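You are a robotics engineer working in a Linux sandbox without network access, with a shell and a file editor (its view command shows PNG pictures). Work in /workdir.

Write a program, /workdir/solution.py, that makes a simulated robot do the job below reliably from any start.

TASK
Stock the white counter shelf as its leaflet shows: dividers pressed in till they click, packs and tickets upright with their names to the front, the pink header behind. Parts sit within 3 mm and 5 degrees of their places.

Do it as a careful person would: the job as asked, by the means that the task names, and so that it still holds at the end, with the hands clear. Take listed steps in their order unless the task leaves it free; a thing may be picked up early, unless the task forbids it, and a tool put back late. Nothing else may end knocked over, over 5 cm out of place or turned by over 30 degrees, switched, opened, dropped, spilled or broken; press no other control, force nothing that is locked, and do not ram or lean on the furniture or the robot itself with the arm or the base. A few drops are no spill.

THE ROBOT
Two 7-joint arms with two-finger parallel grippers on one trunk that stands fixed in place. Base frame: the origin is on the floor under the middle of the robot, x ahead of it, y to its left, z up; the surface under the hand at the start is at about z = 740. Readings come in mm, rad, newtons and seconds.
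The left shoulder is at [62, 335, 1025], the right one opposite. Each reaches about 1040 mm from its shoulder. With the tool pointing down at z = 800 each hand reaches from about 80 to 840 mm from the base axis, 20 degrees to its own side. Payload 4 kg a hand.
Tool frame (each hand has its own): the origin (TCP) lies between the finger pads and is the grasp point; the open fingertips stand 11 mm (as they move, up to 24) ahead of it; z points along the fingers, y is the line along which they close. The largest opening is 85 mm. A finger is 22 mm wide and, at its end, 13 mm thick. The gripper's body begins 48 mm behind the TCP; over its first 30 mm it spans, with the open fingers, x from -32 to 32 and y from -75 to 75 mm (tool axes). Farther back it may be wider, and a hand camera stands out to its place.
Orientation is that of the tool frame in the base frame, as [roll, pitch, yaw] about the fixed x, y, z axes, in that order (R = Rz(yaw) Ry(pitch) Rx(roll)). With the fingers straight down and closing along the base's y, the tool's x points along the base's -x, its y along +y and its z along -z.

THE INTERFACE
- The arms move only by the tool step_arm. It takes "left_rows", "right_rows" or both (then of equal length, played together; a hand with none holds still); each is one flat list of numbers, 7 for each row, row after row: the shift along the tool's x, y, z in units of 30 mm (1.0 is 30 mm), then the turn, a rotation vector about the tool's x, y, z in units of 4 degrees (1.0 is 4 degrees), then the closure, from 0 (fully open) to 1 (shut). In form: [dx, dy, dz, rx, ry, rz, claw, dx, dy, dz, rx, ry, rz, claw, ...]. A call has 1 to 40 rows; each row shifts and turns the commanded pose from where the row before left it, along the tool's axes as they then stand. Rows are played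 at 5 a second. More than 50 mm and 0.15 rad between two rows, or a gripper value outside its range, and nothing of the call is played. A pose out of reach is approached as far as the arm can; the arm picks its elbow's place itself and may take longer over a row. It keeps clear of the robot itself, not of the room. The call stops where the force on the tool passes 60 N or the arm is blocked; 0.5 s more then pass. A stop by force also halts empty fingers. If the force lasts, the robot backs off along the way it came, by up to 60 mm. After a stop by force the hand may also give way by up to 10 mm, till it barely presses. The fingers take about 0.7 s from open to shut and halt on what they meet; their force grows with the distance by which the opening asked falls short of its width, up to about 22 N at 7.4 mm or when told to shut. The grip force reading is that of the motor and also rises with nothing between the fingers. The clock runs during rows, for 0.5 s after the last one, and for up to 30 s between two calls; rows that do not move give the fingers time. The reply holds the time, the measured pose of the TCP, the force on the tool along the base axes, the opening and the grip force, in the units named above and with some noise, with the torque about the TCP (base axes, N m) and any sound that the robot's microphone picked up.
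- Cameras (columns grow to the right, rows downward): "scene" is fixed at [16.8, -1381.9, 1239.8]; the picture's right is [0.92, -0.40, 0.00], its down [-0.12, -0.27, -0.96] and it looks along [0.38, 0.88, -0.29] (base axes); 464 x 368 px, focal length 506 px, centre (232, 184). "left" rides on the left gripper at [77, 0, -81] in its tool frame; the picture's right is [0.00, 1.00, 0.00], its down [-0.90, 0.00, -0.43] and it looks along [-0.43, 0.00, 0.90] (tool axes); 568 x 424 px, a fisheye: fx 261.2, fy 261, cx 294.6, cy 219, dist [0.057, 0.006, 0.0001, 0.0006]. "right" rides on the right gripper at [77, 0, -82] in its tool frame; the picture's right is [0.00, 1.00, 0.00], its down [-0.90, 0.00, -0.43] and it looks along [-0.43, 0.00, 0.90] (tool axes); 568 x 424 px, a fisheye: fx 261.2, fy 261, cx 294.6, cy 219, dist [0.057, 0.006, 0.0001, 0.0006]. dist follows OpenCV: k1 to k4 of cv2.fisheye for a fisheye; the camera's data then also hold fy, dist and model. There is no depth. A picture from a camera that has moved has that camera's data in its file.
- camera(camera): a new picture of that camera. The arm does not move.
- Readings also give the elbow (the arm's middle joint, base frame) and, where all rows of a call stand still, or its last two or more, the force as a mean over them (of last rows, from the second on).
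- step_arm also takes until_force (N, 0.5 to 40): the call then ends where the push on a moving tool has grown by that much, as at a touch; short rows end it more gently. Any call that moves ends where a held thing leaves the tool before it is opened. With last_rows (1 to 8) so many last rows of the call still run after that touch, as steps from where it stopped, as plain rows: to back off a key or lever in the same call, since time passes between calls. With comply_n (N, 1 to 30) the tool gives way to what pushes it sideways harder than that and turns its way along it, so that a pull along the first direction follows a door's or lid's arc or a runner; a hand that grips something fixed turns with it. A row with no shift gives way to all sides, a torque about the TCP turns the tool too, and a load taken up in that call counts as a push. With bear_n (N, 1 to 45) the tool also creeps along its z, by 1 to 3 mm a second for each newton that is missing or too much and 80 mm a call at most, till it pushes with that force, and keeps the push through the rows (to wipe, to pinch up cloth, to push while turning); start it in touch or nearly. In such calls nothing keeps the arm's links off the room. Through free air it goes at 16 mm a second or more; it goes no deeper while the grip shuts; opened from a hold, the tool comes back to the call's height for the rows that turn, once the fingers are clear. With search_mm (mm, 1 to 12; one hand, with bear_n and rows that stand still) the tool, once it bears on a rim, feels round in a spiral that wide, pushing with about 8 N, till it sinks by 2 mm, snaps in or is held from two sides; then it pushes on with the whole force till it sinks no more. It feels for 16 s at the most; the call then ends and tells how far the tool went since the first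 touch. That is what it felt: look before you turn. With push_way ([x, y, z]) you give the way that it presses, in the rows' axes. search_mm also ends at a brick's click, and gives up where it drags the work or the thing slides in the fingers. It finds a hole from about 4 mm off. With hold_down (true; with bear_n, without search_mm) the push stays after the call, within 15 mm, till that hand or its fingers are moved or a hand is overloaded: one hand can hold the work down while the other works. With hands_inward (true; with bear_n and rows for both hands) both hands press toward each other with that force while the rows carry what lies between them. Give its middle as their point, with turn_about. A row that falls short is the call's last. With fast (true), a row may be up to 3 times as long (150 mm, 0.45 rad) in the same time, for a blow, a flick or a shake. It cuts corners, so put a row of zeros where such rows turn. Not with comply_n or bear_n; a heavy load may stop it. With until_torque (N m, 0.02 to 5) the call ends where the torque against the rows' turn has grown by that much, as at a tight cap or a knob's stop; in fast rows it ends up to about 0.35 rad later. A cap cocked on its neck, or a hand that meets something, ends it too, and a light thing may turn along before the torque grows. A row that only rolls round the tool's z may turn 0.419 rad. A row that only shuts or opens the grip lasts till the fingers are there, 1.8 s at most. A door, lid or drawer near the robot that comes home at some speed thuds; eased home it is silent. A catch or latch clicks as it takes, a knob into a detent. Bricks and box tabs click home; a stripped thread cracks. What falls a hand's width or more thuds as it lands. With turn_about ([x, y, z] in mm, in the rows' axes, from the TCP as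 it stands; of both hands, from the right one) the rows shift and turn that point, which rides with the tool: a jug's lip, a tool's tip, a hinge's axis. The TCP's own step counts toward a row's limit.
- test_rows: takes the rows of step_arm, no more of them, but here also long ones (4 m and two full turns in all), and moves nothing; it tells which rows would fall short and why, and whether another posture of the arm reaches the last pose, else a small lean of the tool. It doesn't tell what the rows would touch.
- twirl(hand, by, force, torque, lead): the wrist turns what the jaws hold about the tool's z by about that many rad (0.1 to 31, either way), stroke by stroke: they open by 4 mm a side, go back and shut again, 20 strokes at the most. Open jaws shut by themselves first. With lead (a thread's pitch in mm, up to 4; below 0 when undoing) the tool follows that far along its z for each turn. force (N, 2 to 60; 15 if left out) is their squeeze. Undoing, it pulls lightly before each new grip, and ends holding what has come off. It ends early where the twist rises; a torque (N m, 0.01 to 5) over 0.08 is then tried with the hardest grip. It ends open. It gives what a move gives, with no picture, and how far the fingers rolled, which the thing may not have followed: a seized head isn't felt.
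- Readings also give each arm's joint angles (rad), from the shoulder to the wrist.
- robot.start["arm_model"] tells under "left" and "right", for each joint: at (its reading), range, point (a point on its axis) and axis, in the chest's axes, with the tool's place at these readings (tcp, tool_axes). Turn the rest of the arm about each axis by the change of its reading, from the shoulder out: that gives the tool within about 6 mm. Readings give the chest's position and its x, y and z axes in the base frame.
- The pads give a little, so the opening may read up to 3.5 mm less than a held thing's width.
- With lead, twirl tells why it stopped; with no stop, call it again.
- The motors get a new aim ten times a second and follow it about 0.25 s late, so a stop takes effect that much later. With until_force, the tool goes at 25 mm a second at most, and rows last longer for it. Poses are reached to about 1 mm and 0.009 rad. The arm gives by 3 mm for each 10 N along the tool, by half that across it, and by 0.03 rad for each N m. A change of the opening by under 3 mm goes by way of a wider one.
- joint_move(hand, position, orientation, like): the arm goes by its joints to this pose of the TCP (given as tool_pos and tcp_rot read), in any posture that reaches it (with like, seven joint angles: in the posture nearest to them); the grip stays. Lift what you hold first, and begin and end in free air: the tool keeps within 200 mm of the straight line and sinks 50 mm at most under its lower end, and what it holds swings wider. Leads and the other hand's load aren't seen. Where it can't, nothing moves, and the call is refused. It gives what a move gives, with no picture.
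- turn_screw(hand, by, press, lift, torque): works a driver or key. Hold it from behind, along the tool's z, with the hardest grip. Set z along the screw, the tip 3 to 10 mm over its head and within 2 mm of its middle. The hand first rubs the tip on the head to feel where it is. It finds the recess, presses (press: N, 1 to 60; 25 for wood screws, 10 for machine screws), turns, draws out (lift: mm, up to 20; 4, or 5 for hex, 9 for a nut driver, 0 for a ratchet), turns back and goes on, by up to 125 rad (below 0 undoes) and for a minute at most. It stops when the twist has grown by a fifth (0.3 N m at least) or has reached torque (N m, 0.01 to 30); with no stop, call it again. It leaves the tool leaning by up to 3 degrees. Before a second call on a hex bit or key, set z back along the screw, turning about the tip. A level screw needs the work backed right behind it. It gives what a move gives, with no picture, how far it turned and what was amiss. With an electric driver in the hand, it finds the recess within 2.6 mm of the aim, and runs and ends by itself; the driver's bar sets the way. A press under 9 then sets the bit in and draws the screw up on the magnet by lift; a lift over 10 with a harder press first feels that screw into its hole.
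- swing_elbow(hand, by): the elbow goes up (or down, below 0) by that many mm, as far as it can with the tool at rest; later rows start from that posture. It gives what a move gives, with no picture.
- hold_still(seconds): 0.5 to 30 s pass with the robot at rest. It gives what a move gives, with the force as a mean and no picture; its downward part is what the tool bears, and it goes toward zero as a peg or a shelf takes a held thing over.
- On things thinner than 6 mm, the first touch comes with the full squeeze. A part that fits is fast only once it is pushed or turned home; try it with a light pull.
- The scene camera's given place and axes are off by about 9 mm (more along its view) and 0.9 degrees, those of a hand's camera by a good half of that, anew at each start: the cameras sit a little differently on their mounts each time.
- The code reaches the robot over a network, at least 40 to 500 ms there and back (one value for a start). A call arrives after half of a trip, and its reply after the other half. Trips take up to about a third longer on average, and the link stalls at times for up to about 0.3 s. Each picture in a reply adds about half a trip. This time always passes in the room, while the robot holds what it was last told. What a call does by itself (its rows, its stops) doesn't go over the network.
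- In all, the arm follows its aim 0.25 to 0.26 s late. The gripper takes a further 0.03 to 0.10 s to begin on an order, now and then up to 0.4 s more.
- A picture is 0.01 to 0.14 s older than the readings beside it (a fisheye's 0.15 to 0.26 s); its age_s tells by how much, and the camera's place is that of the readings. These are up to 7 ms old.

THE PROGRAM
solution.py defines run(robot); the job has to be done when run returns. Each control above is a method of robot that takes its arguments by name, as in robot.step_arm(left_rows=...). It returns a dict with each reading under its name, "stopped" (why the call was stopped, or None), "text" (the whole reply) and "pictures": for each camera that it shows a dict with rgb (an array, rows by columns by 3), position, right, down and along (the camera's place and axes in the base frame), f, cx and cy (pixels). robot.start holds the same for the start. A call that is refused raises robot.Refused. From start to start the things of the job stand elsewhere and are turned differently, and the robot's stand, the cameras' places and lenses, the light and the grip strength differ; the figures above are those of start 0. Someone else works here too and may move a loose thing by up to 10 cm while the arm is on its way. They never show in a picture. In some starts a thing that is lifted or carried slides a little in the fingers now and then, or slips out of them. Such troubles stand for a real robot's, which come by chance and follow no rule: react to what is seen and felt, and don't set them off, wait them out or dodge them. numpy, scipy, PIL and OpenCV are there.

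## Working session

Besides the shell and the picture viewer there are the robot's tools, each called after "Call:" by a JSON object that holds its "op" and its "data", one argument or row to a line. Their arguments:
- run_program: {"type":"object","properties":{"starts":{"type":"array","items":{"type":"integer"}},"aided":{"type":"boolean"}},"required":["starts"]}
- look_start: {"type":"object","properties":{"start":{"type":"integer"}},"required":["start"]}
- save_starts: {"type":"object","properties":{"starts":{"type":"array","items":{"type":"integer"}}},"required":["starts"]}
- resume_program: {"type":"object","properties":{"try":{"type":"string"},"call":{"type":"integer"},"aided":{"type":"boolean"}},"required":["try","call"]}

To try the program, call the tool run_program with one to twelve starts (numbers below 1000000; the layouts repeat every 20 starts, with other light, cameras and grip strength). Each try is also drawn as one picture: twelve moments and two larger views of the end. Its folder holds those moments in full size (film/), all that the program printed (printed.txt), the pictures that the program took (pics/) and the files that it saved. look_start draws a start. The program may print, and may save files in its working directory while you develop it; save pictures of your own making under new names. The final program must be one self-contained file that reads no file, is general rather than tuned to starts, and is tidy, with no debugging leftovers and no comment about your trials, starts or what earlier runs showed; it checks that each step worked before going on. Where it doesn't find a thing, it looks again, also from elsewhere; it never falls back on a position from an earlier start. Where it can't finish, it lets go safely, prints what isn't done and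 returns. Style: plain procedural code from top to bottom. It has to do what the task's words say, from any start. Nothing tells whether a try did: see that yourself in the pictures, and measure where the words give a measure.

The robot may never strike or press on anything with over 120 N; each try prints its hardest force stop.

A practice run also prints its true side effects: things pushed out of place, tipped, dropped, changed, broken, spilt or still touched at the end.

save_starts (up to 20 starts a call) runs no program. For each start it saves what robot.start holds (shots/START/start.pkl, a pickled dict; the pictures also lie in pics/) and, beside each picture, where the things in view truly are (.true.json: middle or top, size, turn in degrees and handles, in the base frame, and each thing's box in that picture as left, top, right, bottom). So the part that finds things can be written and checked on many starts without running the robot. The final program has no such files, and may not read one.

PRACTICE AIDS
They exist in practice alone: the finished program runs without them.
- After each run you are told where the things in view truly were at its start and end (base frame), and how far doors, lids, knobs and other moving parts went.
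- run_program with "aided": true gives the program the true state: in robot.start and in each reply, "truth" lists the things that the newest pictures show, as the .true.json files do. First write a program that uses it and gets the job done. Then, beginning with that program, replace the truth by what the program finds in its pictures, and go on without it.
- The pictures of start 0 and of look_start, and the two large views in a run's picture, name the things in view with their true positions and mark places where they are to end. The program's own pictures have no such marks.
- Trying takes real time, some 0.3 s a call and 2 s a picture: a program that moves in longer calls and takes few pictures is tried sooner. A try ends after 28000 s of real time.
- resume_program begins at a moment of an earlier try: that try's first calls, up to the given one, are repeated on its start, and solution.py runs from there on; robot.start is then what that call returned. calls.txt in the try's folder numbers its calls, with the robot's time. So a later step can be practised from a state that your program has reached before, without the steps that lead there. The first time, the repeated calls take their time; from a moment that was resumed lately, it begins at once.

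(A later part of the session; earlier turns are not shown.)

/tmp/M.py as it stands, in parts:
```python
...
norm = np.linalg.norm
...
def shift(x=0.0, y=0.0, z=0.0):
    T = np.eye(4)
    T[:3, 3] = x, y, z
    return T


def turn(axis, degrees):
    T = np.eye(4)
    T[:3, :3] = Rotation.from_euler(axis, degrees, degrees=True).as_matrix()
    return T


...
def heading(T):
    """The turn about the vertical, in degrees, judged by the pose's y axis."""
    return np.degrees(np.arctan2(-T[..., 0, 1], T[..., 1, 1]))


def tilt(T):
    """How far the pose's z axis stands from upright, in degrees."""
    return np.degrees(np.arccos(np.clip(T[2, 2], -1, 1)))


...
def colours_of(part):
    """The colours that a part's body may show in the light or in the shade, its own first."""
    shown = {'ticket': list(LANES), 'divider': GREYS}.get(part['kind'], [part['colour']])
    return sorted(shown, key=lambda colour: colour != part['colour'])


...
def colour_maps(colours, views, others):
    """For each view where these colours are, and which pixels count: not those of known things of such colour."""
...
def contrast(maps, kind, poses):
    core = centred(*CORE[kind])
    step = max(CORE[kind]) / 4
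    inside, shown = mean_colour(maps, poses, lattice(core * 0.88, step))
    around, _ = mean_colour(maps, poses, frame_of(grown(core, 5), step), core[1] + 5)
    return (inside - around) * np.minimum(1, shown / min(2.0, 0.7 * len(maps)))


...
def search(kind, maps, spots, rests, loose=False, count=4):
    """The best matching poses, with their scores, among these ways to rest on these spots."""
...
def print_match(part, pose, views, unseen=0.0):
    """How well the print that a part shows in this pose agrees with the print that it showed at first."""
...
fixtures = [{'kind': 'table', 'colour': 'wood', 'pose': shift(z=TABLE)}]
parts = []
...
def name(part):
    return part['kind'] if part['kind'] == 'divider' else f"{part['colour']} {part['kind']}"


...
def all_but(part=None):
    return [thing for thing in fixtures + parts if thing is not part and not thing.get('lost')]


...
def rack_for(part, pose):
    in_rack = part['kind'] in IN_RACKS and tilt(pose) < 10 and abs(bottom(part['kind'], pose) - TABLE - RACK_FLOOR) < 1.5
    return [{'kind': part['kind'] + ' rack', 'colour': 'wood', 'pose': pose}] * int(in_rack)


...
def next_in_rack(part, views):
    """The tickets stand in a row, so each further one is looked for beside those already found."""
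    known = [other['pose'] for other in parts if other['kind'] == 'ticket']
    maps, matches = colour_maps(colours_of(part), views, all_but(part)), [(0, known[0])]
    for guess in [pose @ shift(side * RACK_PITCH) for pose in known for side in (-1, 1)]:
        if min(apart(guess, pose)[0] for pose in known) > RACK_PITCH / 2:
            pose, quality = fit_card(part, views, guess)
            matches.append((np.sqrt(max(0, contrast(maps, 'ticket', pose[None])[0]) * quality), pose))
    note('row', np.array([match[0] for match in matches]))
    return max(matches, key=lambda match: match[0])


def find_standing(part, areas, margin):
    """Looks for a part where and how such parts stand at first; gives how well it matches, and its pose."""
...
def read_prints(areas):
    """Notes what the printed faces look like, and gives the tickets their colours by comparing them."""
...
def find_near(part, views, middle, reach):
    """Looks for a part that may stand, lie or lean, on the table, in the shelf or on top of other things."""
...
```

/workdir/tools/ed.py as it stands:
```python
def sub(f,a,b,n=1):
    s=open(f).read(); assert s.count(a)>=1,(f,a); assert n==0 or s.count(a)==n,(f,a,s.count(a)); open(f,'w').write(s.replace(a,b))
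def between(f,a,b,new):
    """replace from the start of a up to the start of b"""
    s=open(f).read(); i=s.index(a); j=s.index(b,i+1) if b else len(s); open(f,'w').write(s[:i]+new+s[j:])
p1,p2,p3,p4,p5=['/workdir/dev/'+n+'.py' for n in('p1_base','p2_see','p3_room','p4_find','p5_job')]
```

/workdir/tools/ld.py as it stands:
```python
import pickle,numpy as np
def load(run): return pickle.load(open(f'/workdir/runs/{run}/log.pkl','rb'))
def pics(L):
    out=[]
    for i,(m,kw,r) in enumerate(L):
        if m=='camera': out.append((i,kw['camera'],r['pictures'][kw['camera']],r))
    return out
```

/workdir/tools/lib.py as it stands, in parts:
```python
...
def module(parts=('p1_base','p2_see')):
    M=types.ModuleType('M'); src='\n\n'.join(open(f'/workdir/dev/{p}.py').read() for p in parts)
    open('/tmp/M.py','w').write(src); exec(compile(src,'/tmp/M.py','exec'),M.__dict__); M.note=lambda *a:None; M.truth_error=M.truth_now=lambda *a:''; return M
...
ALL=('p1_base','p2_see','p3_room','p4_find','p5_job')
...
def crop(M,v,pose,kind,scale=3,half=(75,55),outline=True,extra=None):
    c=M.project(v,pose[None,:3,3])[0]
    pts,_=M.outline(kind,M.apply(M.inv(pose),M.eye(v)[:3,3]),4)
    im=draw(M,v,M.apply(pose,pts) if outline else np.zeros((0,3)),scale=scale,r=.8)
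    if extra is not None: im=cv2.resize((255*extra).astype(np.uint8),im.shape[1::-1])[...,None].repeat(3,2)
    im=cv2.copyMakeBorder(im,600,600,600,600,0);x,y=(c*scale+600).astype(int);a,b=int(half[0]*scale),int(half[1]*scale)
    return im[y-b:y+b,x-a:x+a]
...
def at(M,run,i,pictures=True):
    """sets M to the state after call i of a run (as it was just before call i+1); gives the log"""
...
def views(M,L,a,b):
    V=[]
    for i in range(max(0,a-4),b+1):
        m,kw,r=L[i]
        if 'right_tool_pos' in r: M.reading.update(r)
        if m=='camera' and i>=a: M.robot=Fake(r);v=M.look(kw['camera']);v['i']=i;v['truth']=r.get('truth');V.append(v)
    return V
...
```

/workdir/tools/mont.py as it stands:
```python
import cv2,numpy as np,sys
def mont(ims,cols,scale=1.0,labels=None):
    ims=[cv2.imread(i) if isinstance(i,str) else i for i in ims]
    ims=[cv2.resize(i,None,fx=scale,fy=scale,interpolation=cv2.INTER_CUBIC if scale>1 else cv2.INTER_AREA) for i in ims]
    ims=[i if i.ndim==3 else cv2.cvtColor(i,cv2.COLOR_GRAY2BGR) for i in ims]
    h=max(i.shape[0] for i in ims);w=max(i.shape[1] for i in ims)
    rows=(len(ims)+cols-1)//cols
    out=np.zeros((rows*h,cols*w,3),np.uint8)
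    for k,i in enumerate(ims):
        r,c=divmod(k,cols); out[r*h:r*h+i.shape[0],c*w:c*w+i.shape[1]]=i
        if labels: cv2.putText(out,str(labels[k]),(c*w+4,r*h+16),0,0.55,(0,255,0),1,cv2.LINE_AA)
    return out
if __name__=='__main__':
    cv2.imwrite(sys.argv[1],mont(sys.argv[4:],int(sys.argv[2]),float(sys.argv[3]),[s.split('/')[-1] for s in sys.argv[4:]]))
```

```bash
cd /workdir/tools; python - <<'E'
from ed import *
sub(p4,"""            matches.append((np.sqrt(max(0, contrast(maps, 'ticket', pose[None])[0]) * quality), pose))""","""            matches.append((0.15 + np.sqrt(max(0, contrast(maps, 'ticket', pose[None])[0]) * quality), pose))""")
E
cat > t34.py <<'E'
"""offline: find_near again for each recorded find_again, with the present code"""
from lib import *
import re,time
M=module(ALL);N=[];M.note=lambda *a:N.append(a)
def prints(run):
    L=at(M,run,62);V=views(M,L,0,63);V=V[10:27];areas=[V[:4],V[4:8],V[8:11],V[11:14],V[14:17]]
    P=[p for p in M.parts if p['kind']=='ticket'];M.parts[:]=[p for p in M.parts if p['kind']!='ticket'];M.fixtures[:]=[f for f in M.fixtures if f['kind']!='ticket rack']
    for k in range(4):
        part={'kind':'ticket','colour':'mixed','place':None,'hand':None,'done':False}
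        m,part['pose']=M.find_standing(part,areas,0);M.parts.append(part);M.fixtures.extend(M.rack_for(part,part['pose']))
    M.read_prints(areas)
    return {p['colour']:p['face'] for p in M.parts if p['kind']=='ticket'},[p.get('face') for p in M.parts if p['kind']=='pack']
def cases(run,word):
    T,Pk=prints(run);print(run,'pack faces',[f is not None for f in Pk])
    for l in open(f'/workdir/runs/{run}/notes.txt'):
        m=re.match(r'\[(\d+)\] again (\w+ ?\w*) \[',l)
        if m and re.search(word,m[2]):
            i=int(m[1]);L=at(M,run,i-1)
            for p,f in zip([p for p in M.parts if p['kind']=='pack'],Pk):
                if f is not None: p['face']=f
            for p in M.parts:
                if p['kind']=='ticket': p['face']=T[p['colour']]
            cams=[j for j in range(i-14,i+1) if L[j][0]=='camera'][-4:]
            V=views(M,L,cams[0],i)
            c=[p for p in M.parts if M.name(p)==m[2].strip() and p['place'] and p.get('mishaps',1)>=0]
            mid=np.mean([v['tool'][:2,3] for v in V],0)
            p=min(c,key=lambda p:np.linalg.norm(p['pose'][:2,3]-mid))
            yield i,l,p,V,L,mid
if __name__=='__main__':
  for run in sys.argv[2:]:
    for i,l,p,V,L,mid in cases(run,sys.argv[1]):
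        if ' 0.0 T[' in l: continue
        p['lost']=True;N.clear();t0=time.time()
        match,pose=M.find_near(p,V,mid,130)
        tr=[t for t in L[i][2].get('truth',[]) + L[i-1][2].get('truth',[]) if p['kind'] in t['name'] and (p['colour'] in t['name'] or p['kind']=='divider')]
        t=min(tr,key=lambda t:np.linalg.norm(t['centre']-pose[:3,3])) if tr else None
        flips=[pose,pose@M.HALF_TURN,pose@M.turn('x',180),pose@M.turn('y',180)]
        pm=[round(float(M.print_match(p,f,V,unseen=-1)),2) for f in flips] if 'face' in p else None
        print(i,M.name(p),'%.2f'%match,pose[:3,3].round(1),round(float(M.heading(pose))),round(M.tilt(pose)),'x',pose[:3,0].round(1),'| true',t and (t['centre'],t['yaw'],t['tilt']),pm,'%.0fs'%(time.time()-t0),flush=True)
E
export OMP_NUM_THREADS=1 OPENBLAS_NUM_THREADS=1; (python t34.py "pack|ticket|header" 021_start0 021_start1 > /tmp/a.txt 2>&1 &  python t34.py "pack|ticket" 021_start11  > /tmp/b.txt 2>&1; wait); cat /tmp/a.txt /tmp/b.txt
```

```text
021_start0 pack faces [False, False, True, True, True, False, False, True]
260 black pack 0.58 [ 386.9 -299.8  775.8] -93 0 x [-0.1 -1.   0. ] | true ([387.0, -301.0, 776.0], -93.0, 0) [0.93, 0.18, 0.17, 0.35] 6s
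269 black pack 0.57 [ 386.8 -299.8  775.8] -93 0 x [-0. -1.  0.] | true ([387.0, -301.0, 776.0], -93.0, 0) [0.92, 0.15, 0.26, 0.45] 5s
319 blue pack 0.83 [ 393.5 -442.   775.8] -86 0 x [ 0.1 -1.   0. ] | true ([394.0, -443.0, 776.0], -87.0, 0) None 5s
328 blue pack 0.83 [ 393.6 -442.   775.8] -86 0 x [ 0.1 -1.   0. ] | true ([394.0, -443.0, 776.0], -87.0, 0) None 5s
378 yellow pack 0.82 [394.1  45.6 775.8] 11 0 x [1.  0.2 0. ] | true ([394.0, 45.0, 776.0], 11.0, 0) None 6s
439 blue pack 0.85 [564.2 126.8 775.8] -98 0 x [-0.1 -1.   0. ] | true ([564.0, 126.0, 776.0], -98.0, 0) [0.95, 0.31, 0.23, 0.64] 7s
532 black pack 0.64 [444.6 245.7 775.8] 71 0 x [0.3 0.9 0. ] | true ([445.0, 245.0, 776.0], 71.0, 0) [0.7, 0.21, 0.37, 0.17] 5s
696 yellow ticket 0.52 [ 429.8 -120.   756. ] 84 151 x [-0.1 -1.   0.1] | true ([421.0, -121.0, 758.0], -94.0, 0) [-1.0, 0.27, 0.19, -1.0] 3s
705 yellow ticket 0.47 [569.  -15.9 778. ] -93 0 x [-0.1 -1.   0. ] | true ([421.0, -121.0, 758.0], -94.0, 0) [-1.0, -1.0, -1.0, -1.0] 4s
714 yellow ticket 0.51 [ 441.4 -120.5  771.9] -95 76 x [-0.1 -1.  -0. ] | true ([421.0, -121.0, 758.0], -94.0, 0) [-1.0, 0.06, -0.01, -1.0] 4s
723 yellow ticket 0.67 [ 421.7 -119.9  758. ] -93 0 x [-0.1 -1.   0. ] | true ([421.0, -121.0, 758.0], -94.0, 0) [0.95, -1.0, -1.0, 0.29] 5s
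771 pink header 0.94 [ 406.7 -219.9  771. ] -90 0 x [ 0. -1.  0.] | true ([407.0, -220.0, 771.0], -90.0, 0) [0.97, 0.97, -0.04, -0.04] 2s
780 pink header 0.92 [ 406.9 -219.6  771. ] -90 0 x [ 0. -1.  0.] | true ([407.0, -220.0, 771.0], -90.0, 0) [0.97, 0.97, 0.06, 0.06] 4s
789 pink header 0.93 [ 406.8 -219.7  771. ] -90 0 x [ 0. -1.  0.] | true ([407.0, -220.0, 771.0], -90.0, 0) [0.96, 0.96, 0.05, 0.05] 3s
798 pink header 0.93 [ 406.8 -219.7  771. ] -90 0 x [ 0. -1.  0.] | true ([407.0, -220.0, 771.0], -90.0, 0) [0.96, 0.96, 0.0, 0.0] 2s
807 pink header 0.93 [ 406.6 -219.6  771. ] -90 0 x [ 0. -1.  0.] | true ([407.0, -220.0, 771.0], -90.0, 0) [0.96, 0.96, 0.01, 0.01] 3s
829 black ticket 0.62 [ 430.7 -273.8  764.8] -93 15 x [-0.1 -1.   0. ] | true ([424.0, -291.0, 769.0], -93.0, 0) [-1.0, -1.0, -1.0, -1.0] 3s
838 black ticket 0.65 [ 424.4 -291.2  769. ] -93 0 x [-0.1 -1.   0. ] | true ([424.0, -291.0, 769.0], -93.0, 0) [0.65, 0.01, -1.0, -1.0] 3s
852 black ticket 0.58 [ 424.6 -291.1  769. ] -93 0 x [-0.1 -1.   0. ] | true ([424.0, -291.0, 769.0], -93.0, 0) [0.58, -0.0, -0.05, -0.27] 3s
021_start1 pack faces [False, True, True, False, True, False, True, True]
214 white pack 0.86 [395.   21.7 775.8] -91 0 x [-0. -1.  0.] | true ([396.0, 23.0, 776.0], -91.0, 0) None 5s
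464 black pack 0.55 [ 352.3 -126.7  775.8] -143 0 x [-0.8 -0.6  0. ] | true ([353.0, -126.0, 776.0], -143.0, 0) None 5s
473 black pack 0.58 [ 352.2 -127.   775.8] -143 0 x [-0.8 -0.6  0. ] | true ([353.0, -126.0, 776.0], -143.0, 0) None 5s
523 white pack 0.86 [618.2 266.3 775.8] -114 0 x [-0.4 -0.9  0. ] | true ([619.0, 265.0, 776.0], -114.0, 0) [0.89, 0.3, 0.34, 0.52] 4s
021_start11 pack faces [False, False, False, True, True, True, True, False]
353 yellow pack 0.81 [350.3 -88.2 762. ] 90 90 x [ 0. -1. -0.] | true ([350.0, -88.0, 762.0], -89.0, 90) None 5s
401 yellow pack 0.68 [408.1  53.7 775.8] 0 0 x [1. 0. 0.] | true ([408.0, 54.0, 776.0], -180.0, 180) None 5s
474 blue pack 0.82 [ 418.9 -452.5  775.8] -87 0 x [ 0.1 -1.   0. ] | true ([418.0, -453.0, 776.0], -87.0, 0) [0.89, 0.11, 0.27, 0.56] 5s
515 yellow pack 0.73 [ 721.9 -521.   775.8] -134 0 x [-0.7 -0.7  0. ] | true ([721.0, -522.0, 776.0], -134.0, 0) [0.61, -0.08, 0.19, 0.28] 5s
573 yellow pack 0.62 [ 721.6 -521.7  775.8] -134 0 x [-0.7 -0.7  0. ] | true ([721.0, -522.0, 776.0], -134.0, 0) [0.74, -1.0, -1.0, 0.2] 5s
641 black pack 0.68 [391.8  17.  775.8] 87 0 x [0. 1. 0.] | true ([391.0, 17.0, 776.0], 87.0, 0) [0.9, 0.03, 0.1, 0.51] 7s
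711 white pack 0.85 [391.   41.9 775.8] -84 0 x [ 0.1 -1.   0. ] | true ([390.0, 41.0, 776.0], -85.0, 0) [0.93, 0.3, 0.3, 0.47] 6s
762 yellow pack 0.65 [ 721.5 -521.7  775.8] -134 0 x [-0.7 -0.7  0. ] | true ([721.0, -522.0, 776.0], -134.0, 0) [0.58, -1.0, -1.0, 0.26] 4s
804 yellow pack 0.63 [ 721.4 -521.8  775.8] -134 0 x [-0.7 -0.7  0. ] | true ([721.0, -522.0, 776.0], -134.0, 0) [0.63, -1.0, -1.0, 0.32] 6s
846 yellow pack 0.64 [ 721.5 -521.8  775.8] -134 0 x [-0.7 -0.7  0. ] | true ([721.0, -522.0, 776.0], -134.0, 0) [0.61, -1.0, -1.0, 0.34] 5s
927 black ticket 0.66 [287.   23.5 766. ] -88 0 x [ 0. -1.  0.] | true ([287.0, 23.0, 766.0], -90.0, 0) [0.92, 0.36, 0.13, 0.26] 3s
936 black ticket 0.75 [287.2  23.4 766. ] -89 0 x [ 0. -1.  0.] | true ([287.0, 23.0, 766.0], -90.0, 0) [0.94, 0.21, 0.03, 0.16] 2s
945 yellow ticket 0.69 [288.2  98.  765.8] -90 0 x [ 0. -1. -0.] | true ([287.0, 98.0, 766.0], -90.0, 0) [0.94, 0.39, -0.28, 0.04] 3s
979 yellow ticket 0.93 [ 434.7 -150.5  769. ] -90 0 x [ 0. -1.  0.] | true ([434.0, -151.0, 769.0], -90.0, 0) [0.93, 0.4, 0.06, 0.28] 2s
988 yellow ticket 0.83 [ 434.7 -150.5  769. ] -90 0 x [ 0. -1.  0.] | true ([434.0, -151.0, 769.0], -90.0, 0) [0.83, 0.29, 0.27, 0.29] 2s
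997 yellow ticket 0.68 [ 434.7 -150.5  769. ] -90 0 x [ 0. -1.  0.] | true ([434.0, -151.0, 769.0], -90.0, 0) [0.68, 0.3, 0.01, 0.07] 2s
1006 yellow ticket 0.79 [ 434.7 -150.5  769. ] -90 0 x [ 0. -1.  0.] | true ([434.0, -151.0, 769.0], -90.0, 0) [0.79, 0.34, 0.22, 0.18] 3s
1015 yellow ticket 0.93 [ 434.7 -150.5  769. ] -90 0 x [ 0. -1.  0.] | true ([434.0, -151.0, 769.0], -90.0, 0) [0.93, 0.38, 0.21, 0.2] 2s
1024 yellow ticket 0.83 [ 434.7 -150.5  769. ] -90 0 x [ 0. -1.  0.] | true ([434.0, -151.0, 769.0], -90.0, 0) [0.83, 0.28, 0.25, 0.24] 2s
1033 yellow ticket 0.65 [ 434.7 -150.5  769. ] -90 0 x [ 0. -1.  0.] | true ([434.0, -151.0, 769.0], -90.0, 0) [0.65, 0.44, 0.12, -0.06] 2s
1042 yellow ticket 0.85 [ 434.7 -150.5  769. ] -90 0 x [ 0. -1.  0.] | true ([434.0, -151.0, 769.0], -90.0, 0) [0.85, 0.36, 0.19, 0.25] 2s
1051 yellow ticket 0.93 [ 434.7 -150.5  769. ] -90 0 x [ 0. -1.  0.] | true ([434.0, -151.0, 769.0], -90.0, 0) [0.93, 0.3, 0.21, 0.32] 2s
1060 yellow ticket 0.78 [ 434.7 -150.5  769. ] -90 0 x [ 0. -1.  0.] | true ([434.0, -151.0, 769.0], -90.0, 0) [0.78, 0.28, 0.29, 0.23] 3s
1069 yellow ticket 0.81 [ 434.7 -150.5  769. ] -90 0 x [ 0. -1.  0.] | true ([434.0, -151.0, 769.0], -90.0, 0) [0.81, 0.28, 0.0, 0.21] 2s
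1078 yellow ticket 0.82 [ 434.7 -150.5  769. ] -90 0 x [ 0. -1.  0.] | true ([434.0, -151.0, 769.0], -90.0, 0) [0.82, 0.35, 0.24, 0.05] 3s
1088 yellow ticket 0.80 [ 434.7 -150.5  769. ] -90 0 x [ 0. -1.  0.] | true ([434.0, -151.0, 769.0], -90.0, 0) [0.8, 0.42, 0.3, 0.16] 3s
1104 yellow ticket 0.55 [443.6 -33.  778.7] -96 24 x [-0.  -1.  -0.1] | true ([434.0, -151.0, 769.0], -90.0, 0) [-1.0, -1.0, -1.0, -1.0] 2s
1113 yellow ticket 0.83 [ 434.7 -150.5  769. ] -90 0 x [ 0. -1.  0.] | true ([434.0, -151.0, 769.0], -90.0, 0) [0.83, 0.35, 0.21, 0.2] 2s
1122 yellow ticket 0.69 [447.7 -35.1 796.8] -89 26 x [ 0. -1.  0.] | true ([434.0, -151.0, 769.0], -90.0, 0) [-1.0, 0.24, 0.21, -1.0] 2s
1140 black ticket 0.72 [287.6  23.4 766. ] -89 0 x [ 0. -1.  0.] | true ([287.0, 23.0, 766.0], -90.0, 0) [0.93, 0.26, 0.03, -0.09] 3s
```

```bash
cd /workdir/tools; cat > t35.py <<'E'
from t34 import *
run,want=sys.argv[1],int(sys.argv[2])
for i,l,p,V,L,mid in cases(run,sys.argv[3]):
    if i!=want: continue
    p['lost']=True;N.clear();match,pose=M.find_near(p,V,mid,130)
    for a in N: print([np.round(x,2).tolist() if not isinstance(x,(str,bool)) else x for x in a])
    t=min([t for t in L[i][2].get('truth',[])+L[i-1][2].get('truth',[]) if p['kind'] in t['name'] and (p['colour'] in t['name'] or p['kind']=='divider')],key=lambda t:np.linalg.norm(t['centre'][:2]-mid))
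    T=M.shift(*t['centre'])@M.turn('z',t['yaw'])
    maps=M.colour_maps(M.colours_of(p),V,M.all_but(p));print('true contrast',M.contrast(maps,p['kind'],T[None]))
    rows=[[crop(M,v,pose,p['kind']) for v in V],[crop(M,v,pose,p['kind'],extra=m[...,0]*.7+.3*m[...,1]) for v,m in maps]]
    cv2.imwrite('/workdir/view/a.png',np.vstack([np.hstack(r) for r in rows]));break
E
python t35.py 021_start0 696 ticket
```

```text
021_start0 pack faces [False, False, True, True, True, False, False, True]
['match', 'yellow ticket', False, [461.41, 60.81, 778.0], -100.03, 0.0, 0.62, 0.1, [1.74, 2.18]]
['match', 'yellow ticket', True, [451.39, 25.04, 781.13], -108.37, 8.7, 0.65, 0.35, [1.83, 2.42, 1.71, 2.23, 1.18, 1.01]]
true contrast [0.269]
```

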